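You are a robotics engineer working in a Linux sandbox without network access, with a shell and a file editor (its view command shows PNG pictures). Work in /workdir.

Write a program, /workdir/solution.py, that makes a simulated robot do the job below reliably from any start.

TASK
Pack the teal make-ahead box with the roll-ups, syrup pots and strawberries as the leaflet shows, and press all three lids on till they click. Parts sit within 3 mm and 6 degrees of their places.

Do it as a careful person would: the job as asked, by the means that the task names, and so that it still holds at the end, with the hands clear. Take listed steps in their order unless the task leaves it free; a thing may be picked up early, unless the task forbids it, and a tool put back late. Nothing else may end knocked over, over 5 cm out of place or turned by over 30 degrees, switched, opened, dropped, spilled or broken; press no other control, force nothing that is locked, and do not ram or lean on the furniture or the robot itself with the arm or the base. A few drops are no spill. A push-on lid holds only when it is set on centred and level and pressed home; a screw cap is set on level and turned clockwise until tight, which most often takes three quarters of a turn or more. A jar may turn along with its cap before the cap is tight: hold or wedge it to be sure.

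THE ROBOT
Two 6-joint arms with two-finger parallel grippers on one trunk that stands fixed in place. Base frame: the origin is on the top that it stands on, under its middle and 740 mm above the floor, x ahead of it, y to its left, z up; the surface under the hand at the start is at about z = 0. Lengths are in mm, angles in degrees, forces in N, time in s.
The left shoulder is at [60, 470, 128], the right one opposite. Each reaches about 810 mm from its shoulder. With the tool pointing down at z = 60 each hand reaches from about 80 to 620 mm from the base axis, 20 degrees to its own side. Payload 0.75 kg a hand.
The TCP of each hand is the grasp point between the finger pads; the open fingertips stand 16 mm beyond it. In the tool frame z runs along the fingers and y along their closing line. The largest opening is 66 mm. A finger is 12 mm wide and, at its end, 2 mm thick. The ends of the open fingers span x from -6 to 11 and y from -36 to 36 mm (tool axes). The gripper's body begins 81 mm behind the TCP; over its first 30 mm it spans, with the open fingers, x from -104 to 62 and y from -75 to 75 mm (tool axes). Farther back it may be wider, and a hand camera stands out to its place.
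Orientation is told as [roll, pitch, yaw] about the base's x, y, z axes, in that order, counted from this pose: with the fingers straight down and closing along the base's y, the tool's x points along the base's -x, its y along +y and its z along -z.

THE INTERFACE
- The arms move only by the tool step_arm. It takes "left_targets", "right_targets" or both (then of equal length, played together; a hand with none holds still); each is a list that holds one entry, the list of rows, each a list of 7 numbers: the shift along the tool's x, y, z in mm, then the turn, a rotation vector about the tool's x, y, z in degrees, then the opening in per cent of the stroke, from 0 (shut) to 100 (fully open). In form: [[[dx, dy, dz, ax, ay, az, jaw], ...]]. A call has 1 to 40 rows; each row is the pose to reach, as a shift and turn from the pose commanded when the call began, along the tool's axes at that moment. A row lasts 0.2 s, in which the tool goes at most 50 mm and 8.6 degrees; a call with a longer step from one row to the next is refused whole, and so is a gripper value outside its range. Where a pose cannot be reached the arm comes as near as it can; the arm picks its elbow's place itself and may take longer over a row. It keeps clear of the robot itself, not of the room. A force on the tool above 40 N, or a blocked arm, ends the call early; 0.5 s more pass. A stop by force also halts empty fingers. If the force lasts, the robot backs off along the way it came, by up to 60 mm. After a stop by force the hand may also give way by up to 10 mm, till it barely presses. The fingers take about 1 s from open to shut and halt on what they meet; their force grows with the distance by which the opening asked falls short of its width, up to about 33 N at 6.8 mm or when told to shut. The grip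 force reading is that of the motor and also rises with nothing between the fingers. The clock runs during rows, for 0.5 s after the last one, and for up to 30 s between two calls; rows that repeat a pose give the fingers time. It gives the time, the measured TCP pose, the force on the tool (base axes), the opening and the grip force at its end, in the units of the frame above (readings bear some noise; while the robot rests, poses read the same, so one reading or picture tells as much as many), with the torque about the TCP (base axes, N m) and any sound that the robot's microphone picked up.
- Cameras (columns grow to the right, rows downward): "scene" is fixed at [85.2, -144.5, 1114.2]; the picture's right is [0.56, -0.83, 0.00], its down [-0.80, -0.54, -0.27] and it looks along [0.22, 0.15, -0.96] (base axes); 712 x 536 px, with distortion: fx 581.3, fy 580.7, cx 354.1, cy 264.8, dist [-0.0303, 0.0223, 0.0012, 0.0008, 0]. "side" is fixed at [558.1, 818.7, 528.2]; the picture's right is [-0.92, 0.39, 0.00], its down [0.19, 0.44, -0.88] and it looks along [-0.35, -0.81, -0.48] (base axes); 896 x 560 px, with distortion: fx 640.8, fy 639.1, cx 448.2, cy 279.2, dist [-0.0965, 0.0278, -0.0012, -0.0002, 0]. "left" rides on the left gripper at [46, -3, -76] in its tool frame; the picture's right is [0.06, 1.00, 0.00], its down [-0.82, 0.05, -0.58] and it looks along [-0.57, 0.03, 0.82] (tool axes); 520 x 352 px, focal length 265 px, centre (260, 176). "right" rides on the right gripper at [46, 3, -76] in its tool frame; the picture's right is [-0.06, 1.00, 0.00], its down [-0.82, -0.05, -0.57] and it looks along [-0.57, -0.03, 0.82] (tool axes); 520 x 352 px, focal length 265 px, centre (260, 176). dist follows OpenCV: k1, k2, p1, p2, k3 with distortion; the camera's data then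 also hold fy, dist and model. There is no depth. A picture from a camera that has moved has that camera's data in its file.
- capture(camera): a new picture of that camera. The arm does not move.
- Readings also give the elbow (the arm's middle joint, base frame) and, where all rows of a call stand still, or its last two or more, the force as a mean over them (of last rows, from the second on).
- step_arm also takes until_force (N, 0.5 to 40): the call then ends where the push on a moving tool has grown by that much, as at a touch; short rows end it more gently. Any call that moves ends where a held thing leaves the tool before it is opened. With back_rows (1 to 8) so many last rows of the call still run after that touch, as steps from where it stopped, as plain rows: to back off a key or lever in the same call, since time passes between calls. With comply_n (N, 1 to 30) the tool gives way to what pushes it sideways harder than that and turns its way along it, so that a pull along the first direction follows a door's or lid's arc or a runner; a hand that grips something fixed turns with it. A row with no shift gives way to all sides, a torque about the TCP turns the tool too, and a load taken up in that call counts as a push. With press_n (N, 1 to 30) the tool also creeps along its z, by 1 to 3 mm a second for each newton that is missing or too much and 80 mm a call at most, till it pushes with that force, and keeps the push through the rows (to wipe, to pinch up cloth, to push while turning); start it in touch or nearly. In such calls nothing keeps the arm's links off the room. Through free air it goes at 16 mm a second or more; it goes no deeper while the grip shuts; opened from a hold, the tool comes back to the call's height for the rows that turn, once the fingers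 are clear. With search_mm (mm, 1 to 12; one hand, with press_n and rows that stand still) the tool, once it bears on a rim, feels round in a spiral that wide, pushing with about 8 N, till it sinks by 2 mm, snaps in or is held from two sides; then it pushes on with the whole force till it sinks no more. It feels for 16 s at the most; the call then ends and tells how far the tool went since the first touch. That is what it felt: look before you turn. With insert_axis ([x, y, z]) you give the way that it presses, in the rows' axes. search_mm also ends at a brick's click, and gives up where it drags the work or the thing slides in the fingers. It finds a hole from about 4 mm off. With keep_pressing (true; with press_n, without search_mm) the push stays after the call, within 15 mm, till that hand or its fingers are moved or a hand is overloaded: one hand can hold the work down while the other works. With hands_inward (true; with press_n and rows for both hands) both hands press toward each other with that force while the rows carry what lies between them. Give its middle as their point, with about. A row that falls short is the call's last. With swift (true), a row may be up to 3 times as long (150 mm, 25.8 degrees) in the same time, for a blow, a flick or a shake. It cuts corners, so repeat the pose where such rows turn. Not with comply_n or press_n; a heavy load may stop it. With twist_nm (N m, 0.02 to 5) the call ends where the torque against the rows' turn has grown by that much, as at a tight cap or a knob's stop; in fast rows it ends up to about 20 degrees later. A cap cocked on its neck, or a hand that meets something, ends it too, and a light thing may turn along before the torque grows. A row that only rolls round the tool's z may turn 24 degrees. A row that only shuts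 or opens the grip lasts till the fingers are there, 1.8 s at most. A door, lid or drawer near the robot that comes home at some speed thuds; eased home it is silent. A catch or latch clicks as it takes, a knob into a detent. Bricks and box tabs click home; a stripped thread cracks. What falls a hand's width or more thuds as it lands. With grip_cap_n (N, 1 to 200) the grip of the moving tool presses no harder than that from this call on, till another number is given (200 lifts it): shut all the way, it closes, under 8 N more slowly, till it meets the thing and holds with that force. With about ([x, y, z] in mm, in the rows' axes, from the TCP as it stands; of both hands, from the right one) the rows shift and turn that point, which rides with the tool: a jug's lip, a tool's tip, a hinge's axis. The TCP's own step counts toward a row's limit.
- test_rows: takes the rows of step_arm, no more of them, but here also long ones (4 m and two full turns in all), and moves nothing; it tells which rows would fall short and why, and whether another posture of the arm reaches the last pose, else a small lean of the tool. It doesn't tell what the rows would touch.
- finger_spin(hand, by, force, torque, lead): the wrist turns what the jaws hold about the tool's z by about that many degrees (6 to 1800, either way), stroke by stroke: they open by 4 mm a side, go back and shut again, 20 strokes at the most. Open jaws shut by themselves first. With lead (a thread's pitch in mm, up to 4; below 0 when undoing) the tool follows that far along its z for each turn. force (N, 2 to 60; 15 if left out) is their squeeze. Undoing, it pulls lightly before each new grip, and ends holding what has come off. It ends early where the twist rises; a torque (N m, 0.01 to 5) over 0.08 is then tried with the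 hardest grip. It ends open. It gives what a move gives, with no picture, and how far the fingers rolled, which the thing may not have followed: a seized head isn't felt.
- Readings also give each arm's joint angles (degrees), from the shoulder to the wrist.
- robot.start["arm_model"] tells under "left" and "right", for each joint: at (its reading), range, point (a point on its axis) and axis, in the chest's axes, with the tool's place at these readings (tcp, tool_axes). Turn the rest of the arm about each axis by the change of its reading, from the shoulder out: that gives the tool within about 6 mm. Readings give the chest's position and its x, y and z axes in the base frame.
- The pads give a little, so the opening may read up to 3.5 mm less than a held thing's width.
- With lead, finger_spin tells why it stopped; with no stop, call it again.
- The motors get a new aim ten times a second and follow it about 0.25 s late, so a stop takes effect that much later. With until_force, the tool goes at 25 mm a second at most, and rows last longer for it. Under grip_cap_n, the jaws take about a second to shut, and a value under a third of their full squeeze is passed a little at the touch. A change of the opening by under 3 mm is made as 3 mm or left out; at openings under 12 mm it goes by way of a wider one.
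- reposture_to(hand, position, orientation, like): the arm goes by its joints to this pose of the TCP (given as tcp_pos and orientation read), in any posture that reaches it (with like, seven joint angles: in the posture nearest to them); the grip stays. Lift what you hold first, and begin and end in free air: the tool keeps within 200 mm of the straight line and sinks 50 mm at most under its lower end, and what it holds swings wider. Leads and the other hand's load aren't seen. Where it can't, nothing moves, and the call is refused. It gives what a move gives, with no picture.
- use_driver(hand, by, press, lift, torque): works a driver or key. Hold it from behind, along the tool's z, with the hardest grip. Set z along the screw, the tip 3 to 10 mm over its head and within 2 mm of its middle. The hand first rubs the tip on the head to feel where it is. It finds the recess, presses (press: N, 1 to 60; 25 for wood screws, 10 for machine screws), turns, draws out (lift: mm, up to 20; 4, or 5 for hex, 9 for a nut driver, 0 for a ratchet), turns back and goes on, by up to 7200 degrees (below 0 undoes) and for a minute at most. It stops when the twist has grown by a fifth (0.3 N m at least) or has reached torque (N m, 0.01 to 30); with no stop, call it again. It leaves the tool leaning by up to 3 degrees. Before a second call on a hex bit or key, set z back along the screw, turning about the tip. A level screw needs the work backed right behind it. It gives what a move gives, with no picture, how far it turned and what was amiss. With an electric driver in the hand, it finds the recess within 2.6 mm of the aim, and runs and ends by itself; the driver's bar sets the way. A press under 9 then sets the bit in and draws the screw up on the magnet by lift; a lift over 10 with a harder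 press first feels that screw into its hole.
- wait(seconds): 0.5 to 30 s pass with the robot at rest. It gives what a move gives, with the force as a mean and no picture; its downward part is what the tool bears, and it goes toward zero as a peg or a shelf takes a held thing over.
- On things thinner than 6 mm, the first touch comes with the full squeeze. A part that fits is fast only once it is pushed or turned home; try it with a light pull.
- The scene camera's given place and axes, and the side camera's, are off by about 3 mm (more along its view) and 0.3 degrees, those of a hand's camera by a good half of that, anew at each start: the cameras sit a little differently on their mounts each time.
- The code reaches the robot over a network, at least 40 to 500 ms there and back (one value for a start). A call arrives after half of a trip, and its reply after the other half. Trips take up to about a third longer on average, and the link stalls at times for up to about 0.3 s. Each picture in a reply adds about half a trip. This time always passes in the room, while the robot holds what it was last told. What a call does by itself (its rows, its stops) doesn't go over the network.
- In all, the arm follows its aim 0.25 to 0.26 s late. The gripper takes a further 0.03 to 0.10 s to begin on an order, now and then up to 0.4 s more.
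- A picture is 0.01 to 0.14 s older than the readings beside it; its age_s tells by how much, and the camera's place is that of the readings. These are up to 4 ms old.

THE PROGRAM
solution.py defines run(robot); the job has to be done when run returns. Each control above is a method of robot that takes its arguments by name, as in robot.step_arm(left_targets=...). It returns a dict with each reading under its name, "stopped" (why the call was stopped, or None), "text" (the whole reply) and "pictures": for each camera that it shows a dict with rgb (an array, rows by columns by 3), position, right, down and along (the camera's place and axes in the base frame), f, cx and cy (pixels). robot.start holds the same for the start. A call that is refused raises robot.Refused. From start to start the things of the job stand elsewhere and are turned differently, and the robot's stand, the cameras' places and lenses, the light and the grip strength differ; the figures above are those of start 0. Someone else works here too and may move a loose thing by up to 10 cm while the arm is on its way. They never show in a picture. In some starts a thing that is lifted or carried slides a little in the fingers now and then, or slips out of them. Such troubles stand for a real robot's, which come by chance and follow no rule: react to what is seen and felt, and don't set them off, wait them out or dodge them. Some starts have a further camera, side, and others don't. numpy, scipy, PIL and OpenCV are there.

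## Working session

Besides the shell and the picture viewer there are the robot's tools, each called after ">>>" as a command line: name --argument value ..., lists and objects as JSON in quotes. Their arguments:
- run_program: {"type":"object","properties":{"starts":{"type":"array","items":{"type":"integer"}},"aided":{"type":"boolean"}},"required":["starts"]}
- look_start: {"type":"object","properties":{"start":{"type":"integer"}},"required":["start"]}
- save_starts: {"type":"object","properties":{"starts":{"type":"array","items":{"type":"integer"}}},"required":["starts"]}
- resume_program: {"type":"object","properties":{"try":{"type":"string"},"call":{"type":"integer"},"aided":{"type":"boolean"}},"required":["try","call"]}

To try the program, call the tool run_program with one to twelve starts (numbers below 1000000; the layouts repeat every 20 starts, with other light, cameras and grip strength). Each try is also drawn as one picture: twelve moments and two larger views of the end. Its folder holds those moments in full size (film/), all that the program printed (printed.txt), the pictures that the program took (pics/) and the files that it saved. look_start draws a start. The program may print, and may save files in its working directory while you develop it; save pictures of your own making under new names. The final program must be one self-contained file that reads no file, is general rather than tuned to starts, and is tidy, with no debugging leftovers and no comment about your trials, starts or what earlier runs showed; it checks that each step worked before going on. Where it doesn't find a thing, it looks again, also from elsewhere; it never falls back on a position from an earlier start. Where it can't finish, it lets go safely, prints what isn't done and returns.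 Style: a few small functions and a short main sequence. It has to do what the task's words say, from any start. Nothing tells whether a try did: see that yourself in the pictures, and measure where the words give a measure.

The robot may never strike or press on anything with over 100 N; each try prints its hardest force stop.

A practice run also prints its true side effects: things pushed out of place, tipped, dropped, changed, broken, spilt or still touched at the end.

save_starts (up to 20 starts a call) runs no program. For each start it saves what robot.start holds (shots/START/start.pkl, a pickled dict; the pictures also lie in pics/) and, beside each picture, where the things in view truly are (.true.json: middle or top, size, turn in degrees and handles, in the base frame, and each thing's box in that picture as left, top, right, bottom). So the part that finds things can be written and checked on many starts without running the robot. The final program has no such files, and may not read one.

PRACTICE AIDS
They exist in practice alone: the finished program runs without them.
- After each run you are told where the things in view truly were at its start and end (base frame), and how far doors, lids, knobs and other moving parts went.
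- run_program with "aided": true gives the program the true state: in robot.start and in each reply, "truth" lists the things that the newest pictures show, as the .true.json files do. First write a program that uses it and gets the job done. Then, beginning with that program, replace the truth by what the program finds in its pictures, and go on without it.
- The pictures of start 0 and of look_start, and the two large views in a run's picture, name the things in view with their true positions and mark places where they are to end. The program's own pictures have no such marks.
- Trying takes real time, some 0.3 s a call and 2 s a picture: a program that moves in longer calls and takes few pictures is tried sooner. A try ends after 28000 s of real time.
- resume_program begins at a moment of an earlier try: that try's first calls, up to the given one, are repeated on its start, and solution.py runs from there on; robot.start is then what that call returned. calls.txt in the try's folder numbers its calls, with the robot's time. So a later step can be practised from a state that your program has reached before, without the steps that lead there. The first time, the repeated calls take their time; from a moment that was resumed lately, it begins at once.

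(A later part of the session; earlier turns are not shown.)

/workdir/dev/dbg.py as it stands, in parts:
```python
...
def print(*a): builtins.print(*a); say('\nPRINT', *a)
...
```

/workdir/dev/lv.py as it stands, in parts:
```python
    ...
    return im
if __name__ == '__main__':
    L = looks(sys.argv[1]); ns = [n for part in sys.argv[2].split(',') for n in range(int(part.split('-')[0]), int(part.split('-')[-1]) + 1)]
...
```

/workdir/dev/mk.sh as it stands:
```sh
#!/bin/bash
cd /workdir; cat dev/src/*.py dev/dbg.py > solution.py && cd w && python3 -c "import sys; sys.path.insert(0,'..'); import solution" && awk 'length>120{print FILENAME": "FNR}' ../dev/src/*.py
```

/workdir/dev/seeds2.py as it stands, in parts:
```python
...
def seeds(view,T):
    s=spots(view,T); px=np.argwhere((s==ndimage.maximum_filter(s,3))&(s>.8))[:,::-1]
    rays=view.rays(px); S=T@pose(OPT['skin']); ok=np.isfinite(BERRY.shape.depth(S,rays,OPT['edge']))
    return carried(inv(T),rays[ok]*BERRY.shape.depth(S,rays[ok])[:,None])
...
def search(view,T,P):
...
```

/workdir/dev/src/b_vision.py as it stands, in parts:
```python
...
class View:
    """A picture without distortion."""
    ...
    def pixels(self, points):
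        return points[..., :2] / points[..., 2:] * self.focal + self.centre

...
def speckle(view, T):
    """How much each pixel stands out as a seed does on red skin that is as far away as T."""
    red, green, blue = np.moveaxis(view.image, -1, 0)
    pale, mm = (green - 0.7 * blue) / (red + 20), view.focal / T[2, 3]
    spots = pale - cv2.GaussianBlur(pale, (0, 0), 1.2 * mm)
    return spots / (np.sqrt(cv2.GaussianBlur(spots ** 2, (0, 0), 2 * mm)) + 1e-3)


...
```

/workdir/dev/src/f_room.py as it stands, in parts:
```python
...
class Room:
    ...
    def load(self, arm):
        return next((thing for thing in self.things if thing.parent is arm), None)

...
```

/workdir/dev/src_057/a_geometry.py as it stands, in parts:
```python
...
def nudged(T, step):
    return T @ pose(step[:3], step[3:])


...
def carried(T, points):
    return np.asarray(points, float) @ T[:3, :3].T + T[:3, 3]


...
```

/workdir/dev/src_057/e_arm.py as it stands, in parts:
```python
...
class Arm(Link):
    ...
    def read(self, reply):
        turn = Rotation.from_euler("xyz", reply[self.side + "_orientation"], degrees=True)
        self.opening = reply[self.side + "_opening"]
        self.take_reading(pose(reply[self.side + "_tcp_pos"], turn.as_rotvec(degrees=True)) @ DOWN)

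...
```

```bash
cd /workdir && cat dev/src/e_arm.py; cat dev/dbg.py | cut -c1-200
```

```text
# ---------------------------------------------------------------- the arms

SHOULDERS = {"left": (60, 470, 128), "right": (60, -470, 128)}
JOINTS = [((0, 0, 0), 2), ((0, 0, 0), 1), ((59.55, 0, 300), 1),
          ((0, 0, 200), 2), ((0, 0, 100), 1), ((0, 0, 104.8), 2)]
MASSES = [(0.8, (0, 0, 0)), (0.8, (20, 0, 210)), (0.32, (0, 0, 105)),
          (0.41, (0, 0, 50)), (0.12, (0, 0, 45)), (0.8, (10, 0, 0))]
SAG = np.array([0, 0.14, 0.13, 0.4, 0.4, 0])    # degrees for each N m
WRIST = 199.8             # from the wrist's middle to the TCP
REACH = 604               # from the shoulder to the wrist's middle
ELBOW = 33                # how far the elbow may swing out beyond the shoulder, where a wall may stand
STROKE = 66
ARM_DOUBT = variances(1.5, 1.5, 1.5, 3, 2, 2.5, 0.05, 0.08, 0.2, 2, 1.5, 1.8)


class Setback(Exception):
    """A step went wrong and may be tried again."""


class Stuck(Exception):
    """The job cannot go on."""


def joint_frames(side, angles):
    """The frames of the six joints, and last that of the tool."""
    frames = [pose(SHOULDERS[side])]
    for angle, (offset, axis) in zip(angles, JOINTS):
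        frames.append(frames[-1] @ pose(offset, np.eye(3)[axis] * angle))
    return frames[1:] + [frames[-1] @ pose((0, 0, 95))]


def wrist_of(side, tool):
    return tool[:3, 3] - WRIST * tool[:3, 2] - SHOULDERS[side]


def elbow_swing(wrist):
    """About how far the elbow swings outward when the wrist is at x + iy from the shoulder."""
    return (300 - abs(wrist)) * abs(wrist.imag) / abs(wrist)


def joint_angles(side, tool):
    wrist = wrist_of(side, tool)
    upper, fore, crank = np.hypot(59.55, 300), 300, np.arctan2(59.55, 300)
    bend = np.arccos(np.clip((wrist @ wrist - upper ** 2 - fore ** 2) / (2 * upper * fore), -1, 1))
    waist = np.arctan2(wrist[1], wrist[0])
    shoulder = (np.arctan2(norm(wrist[:2]), wrist[2]) - crank
                - np.arctan2(fore * np.sin(bend), upper + fore * np.cos(bend)))
    forearm = Rotation.from_euler("ZY", [waist, shoulder + bend + crank]).as_matrix()
    hand = Rotation.from_matrix(forearm.T @ tool[:3, :3]).as_euler("ZYZ")
    return np.degrees([waist, shoulder, bend + crank, *hand])


def gravity_torques(frames):
    centres = np.array([carried(frame, centre) for frame, (_, centre) in zip(frames, MASSES)])
    weights = np.outer([mass for mass, _ in MASSES], (0, 0, -9.81e-3))
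    return np.array([frames[j][:3, axis] @ np.cross(centres[j:] - frames[j][:3, 3], weights[j:]).sum(0)
                     for j, (_, axis) in enumerate(JOINTS)])


class Arm(Link):
    """An arm whose link is its tool's true pose.

    Its errors are six joint offsets, three joints' sag under gravity and its base's shift.
    It commands each joint ahead of its goal by what friction will hold back.
    """

    def __init__(self, robot, side, belief):
        self.robot, self.side = robot, side
        self.errors = np.r_[np.zeros(6), -0.06, -0.08, -0.2, np.zeros(3)]
        super().__init__(belief, None, ARM_DOUBT)
        self.read(robot.start)
        self.mount = inv(self.read_pose) @ View(robot.start["pictures"][side]).told_pose
        self.aim, self.jaw, self.clicked = self.read_pose, STROKE, False
        self.way = np.zeros(6)                      # how each joint turned last, from -1 to 1
        self.friction = np.array([0.1, 0.25, 0.42, 0.16, 0.22, 0.18])
        self.lag_doubt = np.array([variances(1, s) for s in (0.04, 0.25, 0.15, 0.05, 0.06, 0.05)])

    def read(self, reply):
        turn = Rotation.from_euler("xyz", reply[self.side + "_orientation"], degrees=True)
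        self.opening = reply[self.side + "_opening"]
        self.take_reading(pose(reply[self.side + "_tcp_pos"], turn.as_rotvec(degrees=True)) @ DOWN)

    def take_reading(self, tool):
        self.read_pose, self.angles = tool, joint_angles(self.side, tool)
        self.torques = gravity_torques(joint_frames(self.side, self.angles))
        self.correct(0)

    def bias(self, torques):
        return self.errors[:6] + np.r_[0, self.errors[6:9], 0, 0] * torques

    def correct(self, step):
        self.errors = self.errors + step
        self.frames = joint_frames(self.side, self.angles + self.bias(self.torques))
        self.pose = pose(self.errors[9:]) @ self.frames[-1]

    def own_slopes(self):
        back = inv(self.frames[-1])
        turns = np.array([adjoint(back @ frame)[:, 3 + axis]
                          for frame, (_, axis) in zip(self.frames, JOINTS)]).T
        return np.c_[turns, (turns * self.torques)[:, 1:4], adjoint(back)[:, :3]]

    def readings_for(self, tool):
        """The joint readings at which the tool truly has this pose, and the torques there."""
        angles = joint_angles(self.side, pose(-self.errors[9:]) @ tool)
        torques = gravity_torques(joint_frames(self.side, angles))
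        return angles - self.bias(torques), torques

    def strain(self, tool):
        """Grows as a pose comes nearer to the arm's limits, the trunk or a side wall; 1 is too near."""
        angles = self.readings_for(tool)[0]
        frames, shoulder = joint_frames(self.side, angles), SHOULDERS[self.side]
        knuckles = carried(frames[-1], block((-28, 28), (-58, 58), [-50]))
        limits = [(norm(wrist_of(self.side, tool)) - 400) / 200,
                  (170 - norm((knuckles - shoulder)[:, :2], axis=1).min()) / 66,
                  (105 - norm(carried(tool, HAND_SKIN)[:, :2], axis=1).min()) / 50,
                  (abs(frames[2][1, 3]) - abs(shoulder[1])) / ELBOW,
                  (abs(angles[0]) - 60) / 60, (angles[4] - 60) / 62, abs(angles[3]) / 150, abs(angles[5]) / 168]
        return norm(np.maximum(limits, 0), 12)

    def within_reach(self, tool):
        wrist = wrist_of(self.side, tool)
        return pose(wrist * min(0, REACH / norm(wrist) - 1)) @ tool

    def lead(self, torques):
        return self.way * (self.friction + [0, 0.07 * abs(torques[1]), 0, 0, 0, 0]) - SAG * torques

    def learn_lag(self, travel):
        """After a free move: corrects the friction and what the robot is taken to aim at."""
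        aimed = joint_angles(self.side, self.aim)
        for j, miss in enumerate(aimed - self.angles - self.lead(self.torques)):
            doubt, slopes = self.lag_doubt[j], np.array([1, self.way[j]])
            doubt[0, 0] += 0.12 ** 2 + (0.12 * min(travel / 200, 1)) ** 2 + 25 * (abs(miss) > 1.2)
            gain = doubt @ slopes / (slopes @ doubt @ slopes + 0.2 ** 2)
            doubt -= np.outer(gain, slopes @ doubt)
            aimed[j] -= gain[0] * miss
            self.friction[j] += gain[1] * miss
        self.aim = joint_frames(self.side, aimed)[-1]

    def route(self, goals, pace):
        """Tool poses through the goals, with the wrist swinging round the shoulder and rolling the way it can."""
        here, poses = self.pose, []
        for goal in goals:
            spin = wrap(heading(goal) - heading(here))
            a, b = joint_angles(self.side, here), joint_angles(self.side, goal)
            spin += 360 * np.round(((b[0] - b[5]) - (a[0] - a[5]) - spin) / 360)
            lean = twist(inv(level(yaw=spin) @ here) @ goal)[3:]
            shift = goal[:3, 3] - here[:3, 3]
            first, last = (complex(*wrist_of(self.side, T)[:2]) for T in (here, goal))
            n = int(max(norm(shift) / pace, (abs(spin) + norm(lean)) / 6)) + 1
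            for part in np.arange(1, n + 1) / n:
                between = level(yaw=spin * part) @ here @ pose(turn=lean * part)
                between[2, 3] = here[2, 3] + shift[2] * part
                wrist = first ** (1 - part) * last ** part
                while elbow_swing(wrist) > max(ELBOW, elbow_swing(first), elbow_swing(last)) + 1:
                    wrist *= 1.01
                between[:2, 3] += (wrist.real, wrist.imag) - wrist_of(self.side, between)[:2]
                poses.append(between)
            here = goal
        return poses

    def send(self, aims, **options):
        """Commands these poses one after the other, in as many calls as it takes."""
        steps, aims = [], [self.within_reach(aim) for aim in aims]
        for last, aim in zip([self.aim] + aims, aims):
            step = twist(inv(last) @ aim)
            n = int(max(norm(step[:3]) / 48, norm(step[3:]) / 8.3)) + 1
            steps += [nudged(last, step * k / n) for k in range(1, n + 1)]
        for k in range(0, len(steps), 40):
            rows = [[*twist(inv(self.aim) @ aim).tolist(), 100 * self.jaw / STROKE] for aim in steps[k:k + 40]]
            try:
                reply = self.robot.step_arm(**{self.side + "_targets": [rows]}, **options)
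            except self.robot.Refused as reason:
                raise Setback(reason) from reason
            self.read(reply)
            heard = str(reply.get("heard"))
            self.clicked = "pop" not in heard and (self.clicked or "snap" in heard or "click" in heard)
            self.aim = self.read_pose if reply["stopped"] else steps[k:k + 40][-1]
            if reply["stopped"]:
                self.lag_doubt[:, 0, 0] += 1
                raise Setback(reply["stopped"])

    def move(self, *goals, pace=30, touch=False, **options):
        """Takes the tool through these true poses; with touch, it may be held up on the way."""
        start, last, aims = self.pose, self.angles, []
        for tool in self.route(goals, pace):
            angles, torques = self.readings_for(tool)
            self.way, last = np.clip(self.way + (angles - last) / 0.1, -1, 1), angles
            aims.append(joint_frames(self.side, angles + self.lead(torques))[-1])
        self.send(aims + aims[-1:], **options)
        travel = norm(twist(inv(start) @ self.pose) * (1, 1, 1, 2, 2, 2))
        self.loosen(variances(*[0.02] * 6, 0, 0, 0, 0.1, 0.1, 0.1) * travel / 100)
        if not touch:
            self.learn_lag(travel)

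    def miss(self, goal):
        return self.pose[:3, 3] - goal[:3, 3]

    def steer(self, goal):
        """After a move in touch: makes up for a sideways miss in the moves to come."""
        self.aim = pose(0.7 * np.clip(self.miss(goal), -4, 4) * (1, 1, 0)) @ self.aim

    def settle(self, goal):
        """Creeps through free air to within a millimetre of a pose."""
        for _ in range(3):
            if norm(self.miss(goal) * (1, 1, 0.5)) > 1:
                self.move(goal, pace=3)

    def travel(self, goal, height=100, **options):
        """Goes to a pose, crossing the table no lower than this height."""
        z = max(height, min(self.pose[2, 3], goal[2, 3]))
        self.move(*[raised(T, z - T[2, 3]) for T in (self.pose, goal) if T[2, 3] < z - 3], goal, **options)
        if norm(self.miss(goal)) > 6:
            self.move(goal, **options)
        if norm(self.miss(goal)) > 10:
            raise Setback(f"the {self.side} hand falls short")

    def draw_back(self, distance):
        """Backs out of a contact along the tool's axis, and finds out what the robot then aims at."""
        self.send([self.aim @ pose((0, 0, -distance * part / 6)) for part in (1, 2, 3, 4, 5, 6, 6)])
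        self.way[1:3] = -1
        self.learn_lag(300)

    def set_jaw(self, jaw, **options):
        self.jaw = float(np.clip(jaw, 0, STROKE))
        self.send([self.aim] * 2, **options)

    def viewpoint(self, target, yaw, slant, distance):
        """The tool pose whose camera looks at a point along the heading yaw, slant off the plumb line."""
        camera = level(*target, yaw) @ pose(turn=(0, -slant, 0)) @ pose((0, 0, distance))
        return camera @ pose(turn=(0, 23, 0)) @ DOWN @ pose(-self.mount[:3, 3])

    def overview(self, target, swerve=0, slant=30, distance=320):
        """An easy viewpoint on a point, about this far round from the line from the shoulder, and off side walls."""
        x, y, _ = np.subtract(target, SHOULDERS[self.side])
        yaws = np.degrees(np.arctan2(y, x)) + swerve + np.array([0, -30, 30, -70, 70, -110, 110, -145, 145])
        tools = [self.viewpoint(target, yaw, tilt, distance) for tilt in (slant, max(slant, 50)) for yaw in yaws]
        costs = [max(self.strain(tool), 0.8) + (abs(carried(tool, HAND_SKIN)[:, 1]).max() > 575) for tool in tools]
        return tools[np.argmin(costs + np.repeat((0, 0.25), len(yaws)))]

    def park(self):
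        out = np.sign(SHOULDERS[self.side][1])
        self.travel(level(250, 490 * out, 250, -50 * out) @ DOWN)


# ================================================================ development only
import os, pickle, time, builtins, traceback
np.set_printoptions(precision=2, suppress=True, linewidth=200)
NAMES = {'make-ahead box': BOX, 'long divider': LONG, 'short divider': SHORT, 'roll-up rack': RACK, 'french toast roll-up': ROLL,
         'syrup pot': POT, 'syrup pot lid': CAP, 'garnish strawberry': BERRY, 'make-ahead box lid': LID}
DBG = dict(n=0, log=[], fits=[], truth=None, room=None, calls=0, reply=None)
LOGF = open(os.environ.get('TRACE', 'trace.txt'), 'w')
def say(*a, **k): builtins.print(*a, file=LOGF, **k); LOGF.flush()
def print(*a): builtins.print(*a); say('\nPRINT', *a)
def truth_of(r):
    t = r.get('truth')
    return None if t is None else (t['things'] if isinstance(t, dict) else t)
def true_pose(t):
    k = NAMES[t['name']]
    return level(t['centre'][0], t['centre'][1], t['centre'][2] - (k.top + k.bottom) / 2, t['yaw'])
def show(T): return '(%.1f %.1f %.1f | %.1f tilt %.1f)' % (*T[:3, 3], heading(T), np.degrees(np.arccos(min(1, abs(T[2, 2])))))
def packed(r):
    r = dict(r); r['pictures'] = {n: {**p, 'rgb': cv2.imencode('.png', p['rgb'][:, :, ::-1])[1]} for n, p in r.get('pictures', {}).items()}
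    return r
class Spy:
    def __init__(s, r): s.r = r; s.Refused = r.Refused; s.start = r.start; DBG['log'].append(dict(kind='start', r=packed(r.start)))
    def step_arm(s, **k):
        DBG['calls'] += 1; DBG['reply'] = r = s.r.step_arm(**k); DBG['log'].append(dict(kind='step', k=k, r=packed(r))); return r
    def capture(s, camera):
        DBG['calls'] += 1; r = s.r.capture(camera=camera); DBG['truth'] = truth_of(r); q = packed(r); DBG['pic'] = q['pictures'][camera]
        DBG['log'].append(dict(kind='capture', camera=camera, r=q)); return r
_send = Arm.send
def send(self, aims, **o):
    try: _send(self, aims, **o)
    finally:
        r = DBG['reply']; s = self.side
        extra = [l for l in r['text'].split('\n') if l and not l.startswith(('left_', 'right_', 'chest', 'clock', 'stops so far', 'left joints', 'right joints'))]
        say(f"\n  #{DBG['calls']} t={r['clock']:.0f} {s[0]} {show(self.pose)} o{self.opening} F{r[s + '_contact_force']} g{r[s + '_grasp_force']}", o or '', r['stopped'] or '', extra or '', end='')
        DBG['log'].append(dict(kind='move', side=s, r={k: v for k, v in r.items() if k not in ('pictures', 'truth')}, aim=self.aim, way=self.way.copy(), pose=self.pose))
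Arm.send = send
_move = Arm.move
def move(self, *goals, **o):
    _move(self, *goals, **o); say(' miss', self.miss(goals[-1]).round(1), end=''); DBG['log'][-1]['goal'] = goals[-1]; DBG['log'][-1]['opt'] = o
Arm.move = move
_measure = Room.measure
_fit = Room.fit
def fit(self, *a):
    f = _fit(self, *a); DBG.setdefault('each', []).append(f); return f
Room.fit = fit
def measure(self, shot, thing, slacks=()):
    DBG['each'] = []; before = thing.place(); ok = _measure(self, shot, thing, slacks)
    each = ' '.join('-' if f is None else '%.2f/%.2f/%.0f' % (f.share, f.score, f.surprise) for f in DBG['each'])
    if ok is not None or slacks or DBG['each'][0]: DBG['fits'].append((thing, ok, twist(inv(before) @ thing.place()), each if slacks or not ok else ''))
    return ok
Room.measure = measure
def record(self, name):
    cam = self.cameras[name]
    jpg = DBG['pic']['rgb']
    DBG['log'].append(dict(kind='look', n=DBG['n'], name=name, png=jpg, pic={k: v for k, v in DBG['pic'].items() if k != 'rgb'}, cam=cam.place(), truth=DBG['truth'],
                           things=[(t.kind.name, t.place(), t.parent.side if isinstance(t.parent, Arm) else None, {f[0]: f[1] for f in DBG['fits']}.get(t)) for t in self.known()],
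                           arms={s: (a.place(), a.opening, a.angles, a.errors, self.cameras[s].pose) for s, a in self.arms.items()}))
_look = Room.look
def look(self, name, *a, **k):
    DBG['fits'] = []; t0 = time.process_time(); lost = [t for t in a if not t.known]; out = _look(self, name, *a, **k); DBG['n'] += 1
    cam = self.cameras[name]; txt = []
    for thing, ok, d, focus in DBG['fits']:
        s = f"{thing.kind.name}{'' if ok else ' NO' if ok is not None else ' ??'}" + (f' <{focus}>' if focus else '')
        if abs(d).max() > 1.2: s += ' d' + str(d.round(1))
        c = [true_pose(t) for t in DBG['truth'] or [] if NAMES.get(t['name']) is thing.kind]
        if c and ok:
            P = thing.place(); T = min(c, key=lambda T: norm(T[:3, 3] - P[:3, 3])); e = P[:3, 3] - T[:3, 3]
            y = 0 if thing.kind.turns is ROUND else wrap(heading(P) - heading(T), 360 / len(thing.kind.turns))
            if abs(e).max() > 3 or abs(y) > 2.5: s += ' ERR(%.1f %.1f %.1f|%.1f)' % (*e, y)
        if s != thing.kind.name: txt.append(s)
    txt += [f"SOUGHT {t.kind.name} {show(t.place()) if t.known else 'MISSING'}" for t in lost]
    say(f"\nLOOK {DBG['n']} #{DBG['calls']} {name} {time.process_time() - t0:.1f}s:", '; '.join(txt), end='')
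    record(self, name)
    return out
Room.look = look
_cal = Room.calibrate_arm
def cal(self, arm):
    DBG['fits'] = []; scores = []; f0 = Room.fit
    def spy(s, *a): f = f0(s, *a); scores.append('-' if f is None else '%.2f/%.2f/%.0f' % (f.share, f.score, f.surprise)); return f
    Room.fit = spy
    try: ok = _cal(self, arm)
    finally: Room.fit = f0
    DBG['n'] += 1; say(f"\nLOOK {DBG['n']} #{DBG['calls']} {arm.side} 0s: CAL <{ok} {' '.join(scores)}>", end=''); record(self, arm.side)
    return ok
Room.calibrate_arm = cal
def _wrap(name):
    f = globals()[name]
    def g(*a, **k):
        say(f"\n-- {name}", *[x.kind.name for x in a if isinstance(x, (Seat, Thing))], *[x.side for x in a if isinstance(x, Arm)], end='')
        return f(*a, **k)
    globals()[name] = g
for _n in ('fill', 'approach', 'grasp', 'shift', 'carry', 'insert', 'let_go', 'press', 'recover'): _wrap(_n)
_lower = lower
def lower(room, arm, seat, turn, height):
    _lower(room, arm, seat, turn, height); say(' OFF', seat.offset().round(1), end='')
_filled = Seat.filled
def filled(self, margin=0):
    ok = _filled(self, margin)
    if margin and ok: return ok
    say(f"\nCHECK {self.kind.name} {ok} offset {self.offset()} tries {self.tries} rel {twist(inv(self.place()) @ self.thing.place()).round(1)}", end='')
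    B = [true_pose(t) for t in DBG['truth'] or [] if t['name'] == 'make-ahead box']
    c = [t for t in DBG['truth'] or [] if NAMES.get(t['name']) is self.kind]
    if B and c and self.base and self.tries:
        t = min(c, key=lambda t: norm(t['centre'] - self.thing.place()[:3, 3])); say(' TRUE in box', show(inv(B[0]) @ true_pose(t)), t['tilt'], end='')
    return ok
Seat.filled = filled
_run = run
def run(robot):
    try: _run(Spy(robot))
    except Exception: print(traceback.format_exc())
    finally: pickle.dump(DBG['log'], open(os.environ.get('LOG', 'log.pkl'), 'wb'))
_tumble = tumble
def tumble(view, seeds, T):
    step, z = _tumble(view, seeds, T); R = nudged(BERRY_AXIS, step) @ inv(BERRY_AXIS); P = view.told_pose @ T
    c = [t for t in DBG['truth'] or [] if t['name'] == 'garnish strawberry']; t = min(c, key=lambda t: norm(t['centre'] - P[:3, 3])) if c else dict(tilt=-1)
    say('\nSEEDS', len(seeds), step.round(1), 'z %.2f tilt %.0f true %s' % (z, np.degrees(np.arccos(R[2, 2])), t['tilt']), end='')
    with open('seeds.pkl', 'ab') as f: pickle.dump((DBG['pic'], seeds, T, t, DBG['n']), f)
    return step, z
```

```bash
cd /workdir && sed -n '40,100p' dev/exp_rel3.py | cut -c1-260; cat dev/hopg.py | cut -c1-200; python3 dev/hopg.py 057 2>&1 | tail -40; python3 dev/bstat.py 058 | tail -30
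```

```text
    try:
        robot = Spy(robot); room = Room(robot); seats = leaflet(); survey(room); seats[0].pose = free_spot(room)
        fill(room, seats[0], []); fakes = []
        for seat in seats:
            if seat.kind in (LONG, SHORT, POT, CAP):
                f = Thing(room.belief, seat.kind); f.restart(seat.base.pose @ seat.pose if seat.kind is CAP else seat.pose, np.zeros((6, 6)), room.box); f.fake = True; fakes.append(f)
        room.things += fakes
        def faking(on):
            for f in fakes: f.known = on
        S = [s for s in seats if s.kind is BERRY]; B = [t for t in room.things if t.kind is BERRY]
        for s, b in zip(S, B): s.thing = b; s.home = upright(b.place()); s.y = s.pose[1, 3]
        rnd = random.Random(int(robot.start['left_tcp_pos'][0] * 1000)); t0 = time.time(); n = 0; start = DBG['calls']
        trials = TRIALS(); rnd.shuffle(trials)
        while trials and S and DBG['calls'] - start < LIMIT:
            DBG['log'].clear(); n += 1; seat = S[n % len(S)]; b = seat.thing
            try:
                VAR['step'] = None; faking(False); BERRY.holds = [(0, 0, 11.2, 90)]
                if b.held(): put_back(room, b.parent)
                find(room, room.box); find(room, b)
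                if b.parent:
                    arm = room.arms['left']; grips = [level(-4, 0, 14.5, s) @ DOWN @ pose((-PAD[0], 0, 4 - PAD[2])) for s in (0, 180)]
                    grip = min(grips, key=lambda g: max(arm.strain(upright(b.place()) @ g), arm.strain(seat.home @ g)))
                    room.other(arm).park(); arm.jaw = STROKE; arm.travel(above(b, grip, 80)); insist(b, room.look(arm.side, room.box, b)[b] is not False)
                    pick_up(room, arm, b, grip); b.origin = raised(seat.home, 0.5); put_back(room, arm); room.look(arm.side, b)
                else: room.look('left', b)
                if not undo(room, seat, seat.home): S.remove(seat); print('gave up on a berry'); continue
                cant, hop = trials.pop(); drop = 5.4; seat.cant = cant; faking(True); off = np.array([rnd.choice((-2.5, 2.5)), rnd.uniform(-1, 1)]) * (rnd.random() < .5)
                seat.drop = drop; seat.pose = level(36.1 + off[0], seat.y + off[1], 4, 90); seat.tries = 0; VAR['hop'] = hop
                arm, grip, _ = plan(room, seat); approach(room, arm, seat, grip); pick_up(room, arm, b, grip)
                insert(room, arm, seat)
                for what in ('ins%s' % cant, 'hop%s' % hop):
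                    used = arm; arm, grip, _ = plan(room, seat); approach(room, arm, seat, grip); t = true_berry(b)
                    box = [true_pose(x) for x in DBG['truth'] if x['name'] == 'make-ahead box'][0]; T = inv(box) @ true_pose(t)
                    say('\nRES', 0, what, 44, 0, used.side, round(seat.y), 'true %.1f %.1f %.0f tilt %s' % (*(T - seat.pose)[:2, 3], heading(T) - 90, t['tilt']))
                    if t['tilt'] > 7 or what.startswith('hop'): break
                    seat.cant = hop; seat.pose = level(36.1, seat.y, 4, 90); shift(room, arm, seat, grip)
            except Setback as e:
                say('\nSetback', e); VAR['step'] = None; recover(room)
        finish(room)
    except Exception: print(traceback.format_exc())
import sys,glob,re
import numpy as np
R=[]
g=lambda x:[float(v) for v in re.search(r'[lr] \(([-\d.]+) ([-\d.]+) ([-\d.]+) \| ([-\d.]+) tilt ([\d.]+)\) o([\d.]+)',x).groups()]
for f in sorted(glob.glob(f'/workdir/runs/{sys.argv[1]}*/trace.txt')):
    L=open(f).read().split('\n'); s=None
    for i,l in enumerate(L):
        if l.startswith('-- shift'): s=i
        if l.startswith('RES') and 'hop' in l and s:
            w=l.split(); M=[x for x in L[s:i] if x.startswith('  #')]
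            k=[j for j,x in enumerate(M) if 'grip_cap_n' in x][0]
            a,b,c=g(M[k-1]),g(M[k]),g(M[k+1])
            R.append((float(w[12])>=8,w[5],w[2],a[2],a[5],b[5],c[5],a[3],a[4],f.split('/')[-2],re.search(r'#(\d+)',M[k]).group(1))); s=None
for r in sorted(R,key=lambda r:(r[1],r[3])): print(*r)
False right hop18 30.6 46.4 39.8 39.8 -85.4 3.3 057_start13 618
False right hop12 30.6 48.1 39.1 39.1 -86.4 3.5 057_start13 951
False right hop15 30.6 47.0 39.8 39.8 -90.4 3.7 057_start3 112
True right hop18 30.6 46.5 39.3 39.3 -83.9 3.5 057_start6 440
True right hop18 30.8 49.0 40.0 40.1 -90.9 3.6 057_start13 107
False right hop12 30.8 47.7 39.2 39.4 -83.1 3.5 057_start13 808
False right hop18 30.8 48.1 39.1 39.1 -85.0 3.3 057_start13 883
True right hop18 30.8 48.0 39.4 39.4 -89.8 3.5 057_start4 296
False right hop18 30.8 48.1 40.0 39.6 -88.3 3.5 057_start5 266
True right hop18 30.9 46.6 38.8 39.1 -88.0 0.3 057_start0 435
False right hop15 30.9 48.1 39.4 39.4 -88.3 3.5 057_start13 161
True right hop18 30.9 49.4 40.0 40.2 -90.1 3.3 057_start3 501
False right hop15 30.9 46.8 39.9 39.9 -89.5 0.3 057_start6 161
False right hop18 31.0 48.1 39.4 39.4 -87.5 3.6 057_start13 331
False right hop12 31.0 47.0 39.6 39.8 -85.6 3.4 057_start13 549
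False right hop15 31.0 48.4 40.1 40.2 -89.0 3.5 057_start3 347
True right hop18 31.0 47.0 40.3 40.3 -86.6 3.6 057_start5 108
False right hop12 31.0 48.1 39.2 39.2 -84.7 3.6 057_start5 162
False right hop12 31.0 47.7 38.9 39.2 -85.4 3.5 057_start5 346
False right hop18 31.0 48.1 39.2 39.2 -87.8 3.3 057_start5 589
False right hop15 31.0 47.7 40.0 40.0 -89.2 3.3 057_start5 656
False right hop15 31.0 47.0 39.2 39.2 -87.0 3.6 057_start5 876
True right hop12 31.0 46.5 40.2 40.2 -85.7 0.2 057_start6 820
True right hop18 31.1 47.9 39.1 39.1 -85.6 3.3 057_start0 270
True right hop18 31.1 49.9 39.4 39.4 -83.1 3.5 057_start13 741
False right hop18 31.1 47.1 39.9 39.9 -86.7 3.7 057_start6 109
False right hop15 31.1 48.0 40.5 40.5 -90.6 3.6 057_start6 749
False right hop15 31.2 46.9 39.8 39.4 -89.3 0.2 057_start0 114
False right hop15 31.2 47.9 38.9 38.9 -85.1 3.5 057_start13 399
True right hop18 31.2 48.1 40.0 38.9 -85.5 3.5 057_start5 809
False right hop12 31.2 47.7 40.2 40.2 -87.8 0.2 057_start6 303
True right hop18 31.3 48.2 38.6 38.6 -85.4 3.7 057_start3 435
False right hop12 31.3 47.0 39.1 39.1 -85.9 3.5 057_start4 193
False right hop12 31.3 48.0 40.8 40.8 -86.2 3.8 057_start6 373
True right hop18 31.4 48.3 40.5 40.5 -91.5 3.6 057_start6 918
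False right hop12 31.5 48.0 40.2 40.2 -85.4 3.6 057_start6 511
False right hop18 31.8 49.6 39.8 39.4 -88.6 3.5 057_start0 187
False right hop12 31.8 49.3 39.6 39.4 -85.7 3.3 057_start13 265
False right hop18 31.8 47.1 39.6 39.6 -89.2 0.2 057_start6 233
False right hop15 32.5 48.5 39.6 39.6 -85.7 3.8 057_start5 953
058_start169  insert l z26.2 o40.6>41.8 d(-0.1 -0.3 0.3) True  rel(-1.0 -1.5|-0.0) true(37 46|89) tilt 0>0
058_start169  insert l z29.6 o40.5>44.5 d(0.2 -0.5 0.3) True  rel(1.4 1.1|1.2) true(34 -46|89) tilt 0>0
058_start170  insert l z29.2 o41.2>44.2 d(0.3 -1.8 0.1) True  rel(-0.8 -1.4|3.0) true(37 47|93) tilt 0>0
058_start170  insert l z28.5 o41.4>44.4 d(-0.2 -0.6 -0.7) True  rel(0.7 0.2|0.7) true(35 -46|89) tilt 0>0
058_start171  insert l z27.4 o40.5>43.0 d(0.1 0.3 0.3) True  rel(-1.0 1.2|0.8) true(34 46|91) tilt 0>0
058_start171  insert l z27.1 o40.5>44.3 d(0.2 0.0 -1.0) True  rel(0.3 0.2|0.3) true(36 -46|90) tilt 0>0
058_start172  insert l z27.8 o40.2>44.2 d(-0.7 0.2 1.5) True  rel(-0.4 1.8|0.7) true(34 47|89) tilt 0>0
058_start172  insert l z27.7 o40.4>44.4 d(0.8 -0.4 1.5) True  rel(-0.2 0.3|1.0) true(36 -47|90) tilt 0>0
058_start173  insert l z29.5 o40.7>42.9 d(-1.1 -0.3 -0.3) True  rel(-1.4 -0.5|1.9) true(37 46|90) tilt 0>0
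058_start173  insert l z28.5 o40.7>44.0 d(-1.5 -1.4 1.7) True  rel(-0.4 1.8|3.7) true(33 -49|92) tilt 0>18
058_start174  insert l z28.2 o40.9>44.1 d(0.9 0.1 1.5) True  rel(-0.9 -1.0|1.5) true(37 46|92) tilt 0>0
058_start174  insert l z29.2 o41.3>44.1 d(0.0 0.2 -0.6) True  rel(-0.6 -0.1|2.2) true(36 -48|90) tilt 0>0
058_start175  insert l z30.8 o41.2>44.2 d(-1.5 -0.3 0.3) False rel(-0.2 2.7|3.1) true(32 46|91) tilt 0>18
058_start175  shift  r z32.0 o40.9>44.0 d(-0.5 -0.2 0.3) False rel(-0.7 3.4|-0.2) true(30 45|88) tilt 18>29
058_start175  shift  r z29.9 o40.3>42.8 d(-1.6 0.3 -0.1) False rel(-0.8 2.7|-3.6) true(32 45|82) tilt 29>18
058_start175  shift  r z31.7 o40.6>44.5 d(-1.2 1.0 0.7) True  rel(-0.4 2.3|-0.9) true(31 45|87) tilt 18>29
058_start175  insert l z28.2 o40.9>44.0 d(0.1 -0.2 -1.5) True  rel(-0.1 0.2|0.4) true(36 -47|90) tilt 0>0
058_start176  insert l z27.6 o40.6>42.3 d(-0.3 0.3 -1.0) True  rel(-0.6 -0.6|2.5) true(36 47|93) tilt 0>0
058_start176  insert l z30.2 o40.7>43.8 d(-0.4 0.5 -1.2) True  rel(-0.8 0.4|0.2) true(36 -47|89) tilt 0>0
058_start177  insert l z28.3 o41.1>43.2 d(-0.3 -1.0 0.1) True  rel(-0.5 -0.2|0.4) true(36 46|88) tilt 0>0
058_start177  insert l z29.0 o40.6>44.7 d(-0.9 0.1 -0.9) True  rel(-0.9 -0.0|0.3) true(36 -48|89) tilt 0>0
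058_start178  insert l z28.1 o40.6>43.4 d(0.0 -0.1 0.0) True  rel(-0.8 -0.1|0.7) true(36 46|91) tilt 0>0
058_start178  insert l z28.5 o40.6>44.4 d(0.1 0.1 0.5) True  rel(0.6 -0.7|0.6) true(37 -47|91) tilt 0>0
058_start179  insert l z30.6 o40.2>44.2 d(0.0 -0.1 0.0) True  rel(-0.9 0.9|1.4) true(35 46|90) tilt 0>0
058_start179  insert l z28.6 o40.5>43.7 d(1.2 0.4 -1.8) True  rel(0.5 0.5|0.3) true(35 -46|89) tilt 0>0
058_start180  insert l z26.1 o38.0>43.2 d(-0.4 0.0 -0.5) False rel(-0.2 1.6|5.2) true(34 48|97) tilt 0>0
058_start180  shift  r z33.6 o39.9>43.9 d(0.5 0.9 0.7) True  rel(0.3 0.8|1.4) true(35 48|91) tilt 0>0
058_start180  insert l z27.4 o38.9>42.6 d(1.3 -0.2 -0.1) True  rel(0.9 -1.1|2.5) true(37 -46|93) tilt 0>0
insert 24 rolled 2 ok 22 unrolled but off 1
shift 1 rolled 0 ok 1 unrolled but off 0
```

```bash
cd /workdir && cat runs/05[67]_*/trace.txt | grep "^RES" | awk '{k=$3" "$6" y"$7; n[k]++; if($13>=8){r[k]++; s[k]=s[k]" "$13}} END{for(k in n) print k, n[k], r[k]+0, s[k]}' | sort; grep -h "^RES" runs/056_*/trace.txt | head -3; grep -E "^  #|^-- |^CHECK" runs/058_start175/trace.txt | grep -n -A22 -m1 -- "-- carry strawberry" | cut -c1-190
```

```text
hop12 left y-47 1 1  29
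hop12 right y-47 16 1  29
hop12 right y47 18 2  29 29
hop15 left y-47 1 0 
hop15 right y-47 5 0 
hop15 right y47 7 0 
hop18 right y-47 8 5  24 23 20 21 23
hop18 right y47 12 6  22 17 20 23 17 19
hop4 left y-47 3 2  18 18
hop4 right y-47 12 9  18 18 18 18 18 18 18 18 18
hop4 right y47 7 5  29 18 18 29 29
hop8 left y-47 1 1  29
hop8 right y-47 8 1  18
hop8 right y47 11 4  18 18 18 18
ins10.5 left y-47 15 0 
ins10.5 left y47 11 1  18
ins11 left y-47 7 0 
ins11 left y47 10 0 
ins14 left y-47 5 0 
ins14 left y47 10 2  29 29
ins17 left y-47 8 2  18 17
ins17 left y47 11 1  39
ins3.5 left y-47 17 2  18 18
ins3.5 left y47 11 4  29 29 18 29
ins7 left y-47 14 3  18 18 18
ins7 left y47 12 1  39
RES 0 ins10.5 44 0 left -47 true -0.1 0.0 0 tilt 0
RES 0 hop12 44 0 right -47 true -0.1 1.0 2 tilt 0
RES 0 ins10.5 44 0 left 47 true 0.9 1.0 10 tilt 0
406:-- carry strawberry left
407-  #471 t=773 l (262.4 187.8 122.4 | -178.5 tilt 10.4) o41.2 F[0.5, -0.1, -0.4] g2.9    miss [-0.3  0.9  1.9]
408-  #472 t=778 l (243.1 -28.3 121.7 | -89.4 tilt 0.8) o41.2 F[-2.6, 6.0, -1.1] g3.3    miss [-0.4  0.1  0.6]
409-  #475 t=783 l (242.6 -28.5 46.9 | -89.5 tilt 0.8) o41.2 F[0.1, -1.3, 0.9] g3.0    miss [-0.9 -0.3  0.1]
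410-  #476 t=784 l (242.5 -29.1 37.6 | -89.4 tilt 0.8) o41.2 F[0.5, -1.2, 1.5] g3.7    miss [-0.9 -0.9  0.8]
411-  #479 t=786 l (243.1 -28.3 33.0 | -89.5 tilt 0.8) o41.2 F[0.3, -0.2, 1.0] g3.2    miss [-0.4  0.1 -1.8] OFF [0.9 9.2 0.1]
412-  #480 t=788 l (243.2 -28.7 28.4 | -89.4 tilt 0.6) o41.2 F[-0.7, 0.3, 2.5] g3.6    miss [-0.2 -0.4 -0.9]
413-  #483 t=790 l (244.3 -30.2 30.8 | -89.4 tilt 0.8) o41.2 F[-1.3, 4.0, -0.9] g3.1    miss [ 0.6  0.3 -0.3]
414--- let_go strawberry box left
415-  #484 t=792 l (242.8 -30.5 31.1 | -89.5 tilt 0.9) o44.2 F[1.0, -1.5, -0.1] g0.1   
416-  #485 t=793 l (243.6 -30.7 43.2 | -89.5 tilt 1.0) o44.2 F[-0.2, -0.5, -2.3] g0.0    miss [ 0.8 -0.  -0.9]
417-  #486 t=796 l (244.4 -31.0 95.7 | -89.3 tilt 0.9) o44.2 F[0.0, -0.1, -1.7] g0.2    miss [ 1.1  0.5 -0.4]
418--- approach strawberry right
419-  #488 t=806 l (317.3 165.0 210.6 | 70.3 tilt 32.1) o66.1 F[2.5, -1.3, 0.3] g0.0    miss [ 1.1  0.5 -1. ]
420-  #489 t=809 r (242.8 -60.3 138.7 | -89.8 tilt 0.4) o65.8 F[-1.7, -3.5, -0.2] g0.0    miss [0.2 0.7 0.8]
421-  #491 t=811 r (243.6 -24.2 97.0 | -86.9 tilt 0.3) o65.8 F[-1.2, -3.8, 0.7] g0.1    miss [0.5 0.1 1. ]
422-CHECK strawberry False offset [2.67 0.56 3.14] tries 1 rel [-0.2  2.7  0.4 -0.2 -0.4  3.1] TRUE in box (32.0 46.0 4.3 | 91.0 tilt 0.0) 18
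423--- shift strawberry right
424--- grasp strawberry right
425-  #494 t=814 r (244.0 -22.8 96.9 | -86.9 tilt 0.4) o47.9 F[-0.7, -1.2, -0.4] g0.0   
426-  #495 t=817 r (243.0 -24.1 58.0 | -86.8 tilt 0.3) o47.9 F[0.6, 0.5, 0.9] g0.1 {'until_force': 15}   miss [-0.2  0.  -0.3]
427-  #497 t=819 r (242.7 -24.0 31.0 | -86.8 tilt 0.1) o47.6 F[0.0, 1.2, 2.1] g0.1 {'until_force': 15}   miss [-0.5  0.2 -0.2]
428-  #498 t=821 r (242.8 -24.2 29.8 | -86.3 tilt 0.3) o40.9 F[-0.3, 0.2, 2.6] g3.3 {'grip_cap_n': 5}  
```

```bash
cd /workdir && cat dev/seeds3.py | cut -c1-220 | head -50; python3 - <<'E'
import pickle,glob
for f in sorted(glob.glob('runs/059_*/seeds.pkl')):
    L=[]
    with open(f,'rb') as h:
        while True:
            try: L.append(pickle.load(h))
            except EOFError: break
    print(f,len(L))
print(L[0][3])
E
ls -la w/bset.pkl
```

```text
import sys; args=sys.argv[1:]; sys.argv=['x']; exec(open('/workdir/dev/lv.py').read().split("if __name"+"__")[0])
D=pickle.load(open('/workdir/w/bset.pkl','rb')); ref={}; rows=[]
for d in D:
    key=d['run'],d['k'],inv(d['T'])[1,3]>0
    if d['held']: continue
    if not d['inbox'] and d['stage']=='grasp' and key not in ref and d['truth']['tilt']<3: ref[key]=carried(inv(d['T']@BERRY_AXIS),seeds_on(View(d['pic']),BERRY.shape,d['T']))
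    elif key in ref and d['stage'] in('approach','grasp') and norm(d['T'][:3,3])<185:
        g,z=tumble(View(d['pic']),ref[key],d['T']@BERRY_AXIS); R=nudged(BERRY_AXIS,g)@inv(BERRY_AXIS); t=d['truth']['tilt']
        rows.append((t,1,z,np.degrees(np.arccos(R[2,2])),wrap(heading(R)-d['truth']['yaw']+heading(d['place'])),d['run'],d['n'],g))
for name,sel in (('0',lambda t:t<3),('18',lambda t:t==18),('29',lambda t:t==29),('other<50',lambda t:3<=t<50 and t not in(18,29)),('>50',lambda t:t>=50)):
    R=[r for r in rows if sel(r[0])]; good=lambda r:abs(r[3]-r[0])<8 and abs(r[4])<8; ok=[r for r in R if good(r)]
    print('%-9s n=%3d right %3d'%(name,len(R),len(ok)),'z',np.percentile([r[2] for r in ok],[0,5,50]) if ok else '','tilt err',np.percentile([r[3]-r[0] for r in ok],[50,100]) if ok else '',np.median([r[7] for r in ok],0)
    if name!='>50': print('   wrong:',[('%.1f'%r[2],r[5][:3]+r[5][9:],r[6],r[0],r[7][3:].round()) for r in R if not good(r)][:8])
runs/059_start181/seeds.pkl 23
runs/059_start182/seeds.pkl 29
runs/059_start183/seeds.pkl 25
runs/059_start190/seeds.pkl 15
{'name': 'garnish strawberry', 'centre': [248.0, -13.0, 20.0], 'size': [43.0, 33.0, 32.0], 'yaw': 1.0, 'tilt': 0, 'foot_top_z': [4.0, 36.0]}
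-rw-r--r-- 1 agent agent 227175181 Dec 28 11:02 w/bset.pkl
```

```bash
cd /workdir && cp -r dev/src dev/src_059 && dev/mk.sh && cat > dev/seeds4.py <<'E'
import sys; args=sys.argv[1:]; sys.argv=['x']; exec(open('/workdir/dev/lv.py').read().split("if __name"+"__")[0])
import glob,re
S=[]
for d in sorted(glob.glob('/workdir/runs/059_*')):
    L=[]
    with open(d+'/seeds.pkl','rb') as h:
        while True:
            try: L.append(pickle.load(h))
            except EOFError: break
    k=0; ep=None; prev={0:0,1:0}; est={0:0,1:0}; side=None
    for l in open(d+'/trace.txt'):
        if l.startswith('-- let_go strawberry'): side=l.split()[-1]; inbox='box' in l
        if l.startswith('SEEDS'):
            who=k if k<2 else ep%2
            pic,seeds,T,t,n=L[k]; k+=1
            if k==2: ep=1
            z,tilt=re.search(r'z (\S+) tilt (\d+)',l).groups(); step=np.array(re.search(r'\[(.*)\]',l).group(1).split(),float)
            S.append(dict(run=d[-3:],n=n,pic=pic,seeds=seeds,T=T,true=t['tilt'],prev=prev[who],est=est[who],side=side,inbox=inbox,old=step,z=float(z)))
            prev[who]=t['tilt']; est[who]=int(tilt) if float(z)>1.25 and norm(step[3:])>11 else 0
        if l.startswith('RES'): ep+=1
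pickle.dump(S,open('/workdir/w/s059.pkl','wb'))
for s in S:
    if s['prev']==0 and s['true'] or s['est']: print(s['run'],s['n'],s['side'],s['inbox'],'prev',s['prev'],'est',s['est'],'true',s['true'],s['old'],s['z'])
E
python3 dev/seeds4.py
```

```text
181 140 right True prev 0 est 0 true 18 [ -1.1   0.5   0.1  -8.3 -12.6  -7.7] 1.42
181 146 left False prev 18 est 17 true 0 [ -0.1   0.4   0.5 -15.8   0.8  -7. ] 0.84
181 177 right True prev 0 est 0 true 18 [ -0.4  -0.1  -0.   -9.1 -16.3  -6. ] 1.46
181 183 left False prev 18 est 20 true 0 [ 0.2 -0.3  0.1  1.   0.8 -6.5] 1.47
181 214 right True prev 0 est 0 true 18 [ -1.    1.2  -0.9  -4.8 -11.   -7.6] 1.23
181 269 right True prev 0 est 0 true 18 [ -0.9   0.4  -0.2 -10.  -16.5  -5.8] 1.61
181 275 left False prev 18 est 20 true 0 [-0.2  0.1 -0.1  0.9 -1.4 -3.9] 1.7
181 358 right True prev 0 est 0 true 18 [ -0.8  -0.2  -0.  -34.8  -5.6  -7.2] 0.83
182 163 left True prev 0 est 0 true 18 [ -1.2   0.4   0.1  -7.2 -15.9  -0.5] 1.62
182 169 left False prev 18 est 17 true 0 [ 1.   0.3  0.5  5.5 -1.5 -1.3] 1.14
182 200 left True prev 0 est 0 true 29 [ -0.1  -0.3   0.2 -19.8 -24.6  -3.1] 1.22
182 213 left False prev 18 est 11 true 29 [-0.1  0.3  0.4  0.9 -1.9  0.6] 1.5
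182 230 left False prev 18 est 14 true 29 [-0.5  0.5  0.4  3.  -1.2  1.1] 1.43
182 247 left False prev 18 est 15 true 29 [ 0.   0.5 -0.1  3.9 -2.9  2.1] 1.52
182 308 left True prev 0 est 0 true 18 [ -1.1  -0.1  -0.5  -8.3 -18.4  -1.8] 1.52
182 314 left False prev 18 est 20 true 0 [ 0.3 -0.1 -0.4  2.7 -1.9 -2.7] 1.65
182 345 left True prev 0 est 0 true 18 [ -0.7   0.6  -0.3  -5.5 -17.2  -2.5] 1.53
182 351 left False prev 18 est 18 true 0 [ 0.6  0.6  0.4  5.2 -1.5 -3. ] 1.63
182 382 left True prev 0 est 0 true 18 [ -0.4   0.5  -0.3  -6.4 -17.1  -0.7] 1.68
182 388 left False prev 18 est 18 true 0 [ 0.8  0.2  0.3  2.3 -4.1 -1.6] 1.65
183 154 right True prev 0 est 0 true 29 [  0.3   0.2   0.1  43.4 -12.3  -2.1] 1.08
183 216 right True prev 0 est 0 true 18 [ -0.3   0.   -0.1  -8.  -17.3  -6.6] 1.58
183 222 left False prev 18 est 20 true 0 [ 0.7 -0.   0.2  1.8 -1.1 -7.4] 1.14
183 253 right True prev 0 est 0 true 18 [ -0.4   0.3  -0.   -8.4 -16.7  -6.8] 1.32
183 271 left True prev 18 est 20 true 29 [ 0.3  0.2 -0.5  3.4  0.4 -0.3] 1.16
190 168 right True prev 0 est 0 true 18 [ -1.3   0.4  -0.1  -3.4 -10.6  -7.1] 1.27
190 174 left False prev 18 est 12 true 0 [-0.5 -0.3  0.5 32.7 -3.8 -5.4] 0.72
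190 195 right True prev 0 est 0 true 29 [ -1.3   0.3  -0.1 -19.6 -14.   -7.6] 1.25
190 260 left False prev 29 est 13 true 29 [-0.1 -0.1  0.7 10.4 -2.1  1.7] 1.71
```

```bash
cd /workdir && cat > dev/seeds5.py <<'E'
import sys; args=sys.argv[1:]; sys.argv=['x']; exec(open('/workdir/dev/lv.py').read().split("if __name"+"__")[0])
S=pickle.load(open('/workdir/w/s059.pkl','rb'))
RESTS=[(0,0,0,0,0,-1),(-0.7,0.3,-0.1,-8,-16,-4),(-0.7,0,0,-21,-20,-4),(0,0,0,26,0,0),(0,0,0,41,-3,0)]
def seed_fit(view, seeds, T, sp=(0.7,0.7,0.5,3,3,3.5)):
    spots, random = speckle(view, T), np.random.default_rng(0)
    steps = np.zeros((2000, 6))
    for spread in (1, 0.5, 0.25, 0.12):
        steps += spread * random.normal(size=steps.shape) * sp
        ways = seeds @ (T[:3, :3] @ Rotation.from_rotvec(steps[:, 3:], degrees=True).as_matrix()).transpose(0, 2, 1)
        points = ways + carried(T, steps[:, None, :3])
        facing = np.clip(-(ways * points).sum(2) / norm(ways, axis=2) / norm(points, axis=2) - 0.35, 0, 0.3)
        hits = cv2.remap(spots, view.pixels(points).astype(np.float32), None, cv2.INTER_LINEAR)
        scores = (hits * facing).sum(1) / (facing.sum(1) + 1) - 0.03 * ((steps / sp) ** 2).sum(1)
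        best = steps[scores.argmax()]
        steps = np.repeat(steps[np.argsort(-scores)[:100]], 20, axis=0)
    return scores.max(), best
if __name__=='__main__':
  for s in S:
    ok = s['prev']==0 and s['est']==0 or s['prev']==18 and s['est']>=17
    if not ok: continue
    v=View(s['pic']); t0=time.time(); R=[seed_fit(v,s['seeds'],nudged(s['T'],r)) for r in RESTS]; z=np.array([r[0] for r in R]); k=z.argmax()
    lab=[0,18,29,25,39][k]
    print(s['run'],s['n'],s['side'][0],int(s['inbox']),'prev',s['prev'],'true',s['true'],'->',lab,z.round(2),R[k][1].round(1),'' if lab==s['true'] else 'WRONG','%.2fs'%(time.time()-t0))
E
python3 dev/seeds5.py
```

```text
Traceback (most recent call last):
  File "/workdir/dev/seeds5.py", line 21, in <module>
    v=View(s['pic']); t0=time.time(); R=[seed_fit(v,s['seeds'],nudged(s['T'],r)) for r in RESTS]; z=np.array([r[0] for r in R]); k=z.argmax()
                         ^^^^
NameError: name 'time' is not defined. Did you mean: 'tile'? Or did you forget to import 'time'?
```

```bash
cd /workdir && sed -i '1a import time' dev/seeds5.py && python3 dev/seeds5.py
```

```text
Traceback (most recent call last):
  File "/workdir/dev/seeds5.py", line 22, in <module>
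    v=View(s['pic']); t0=time.time(); R=[seed_fit(v,s['seeds'],nudged(s['T'],r)) for r in RESTS]; z=np.array([r[0] for r in R]); k=z.argmax()
                                         ~~~~~~~~^^^^^^^^^^^^^^^^^^^^^^^^^^^^^^^
  File "/workdir/dev/seeds5.py", line 6, in seed_fit
    spots, random = speckle(view, T), np.random.default_rng(0)
                    ~~~~~~~^^^^^^^^^
  File "/workdir/dev/src/b_vision.py", line 169, in speckle
    red, green, blue = np.moveaxis(view.image, -1, 0)
    ^^^^^^^^^^^^^^^^
ValueError: not enough values to unpack (expected 3, got 1)
```

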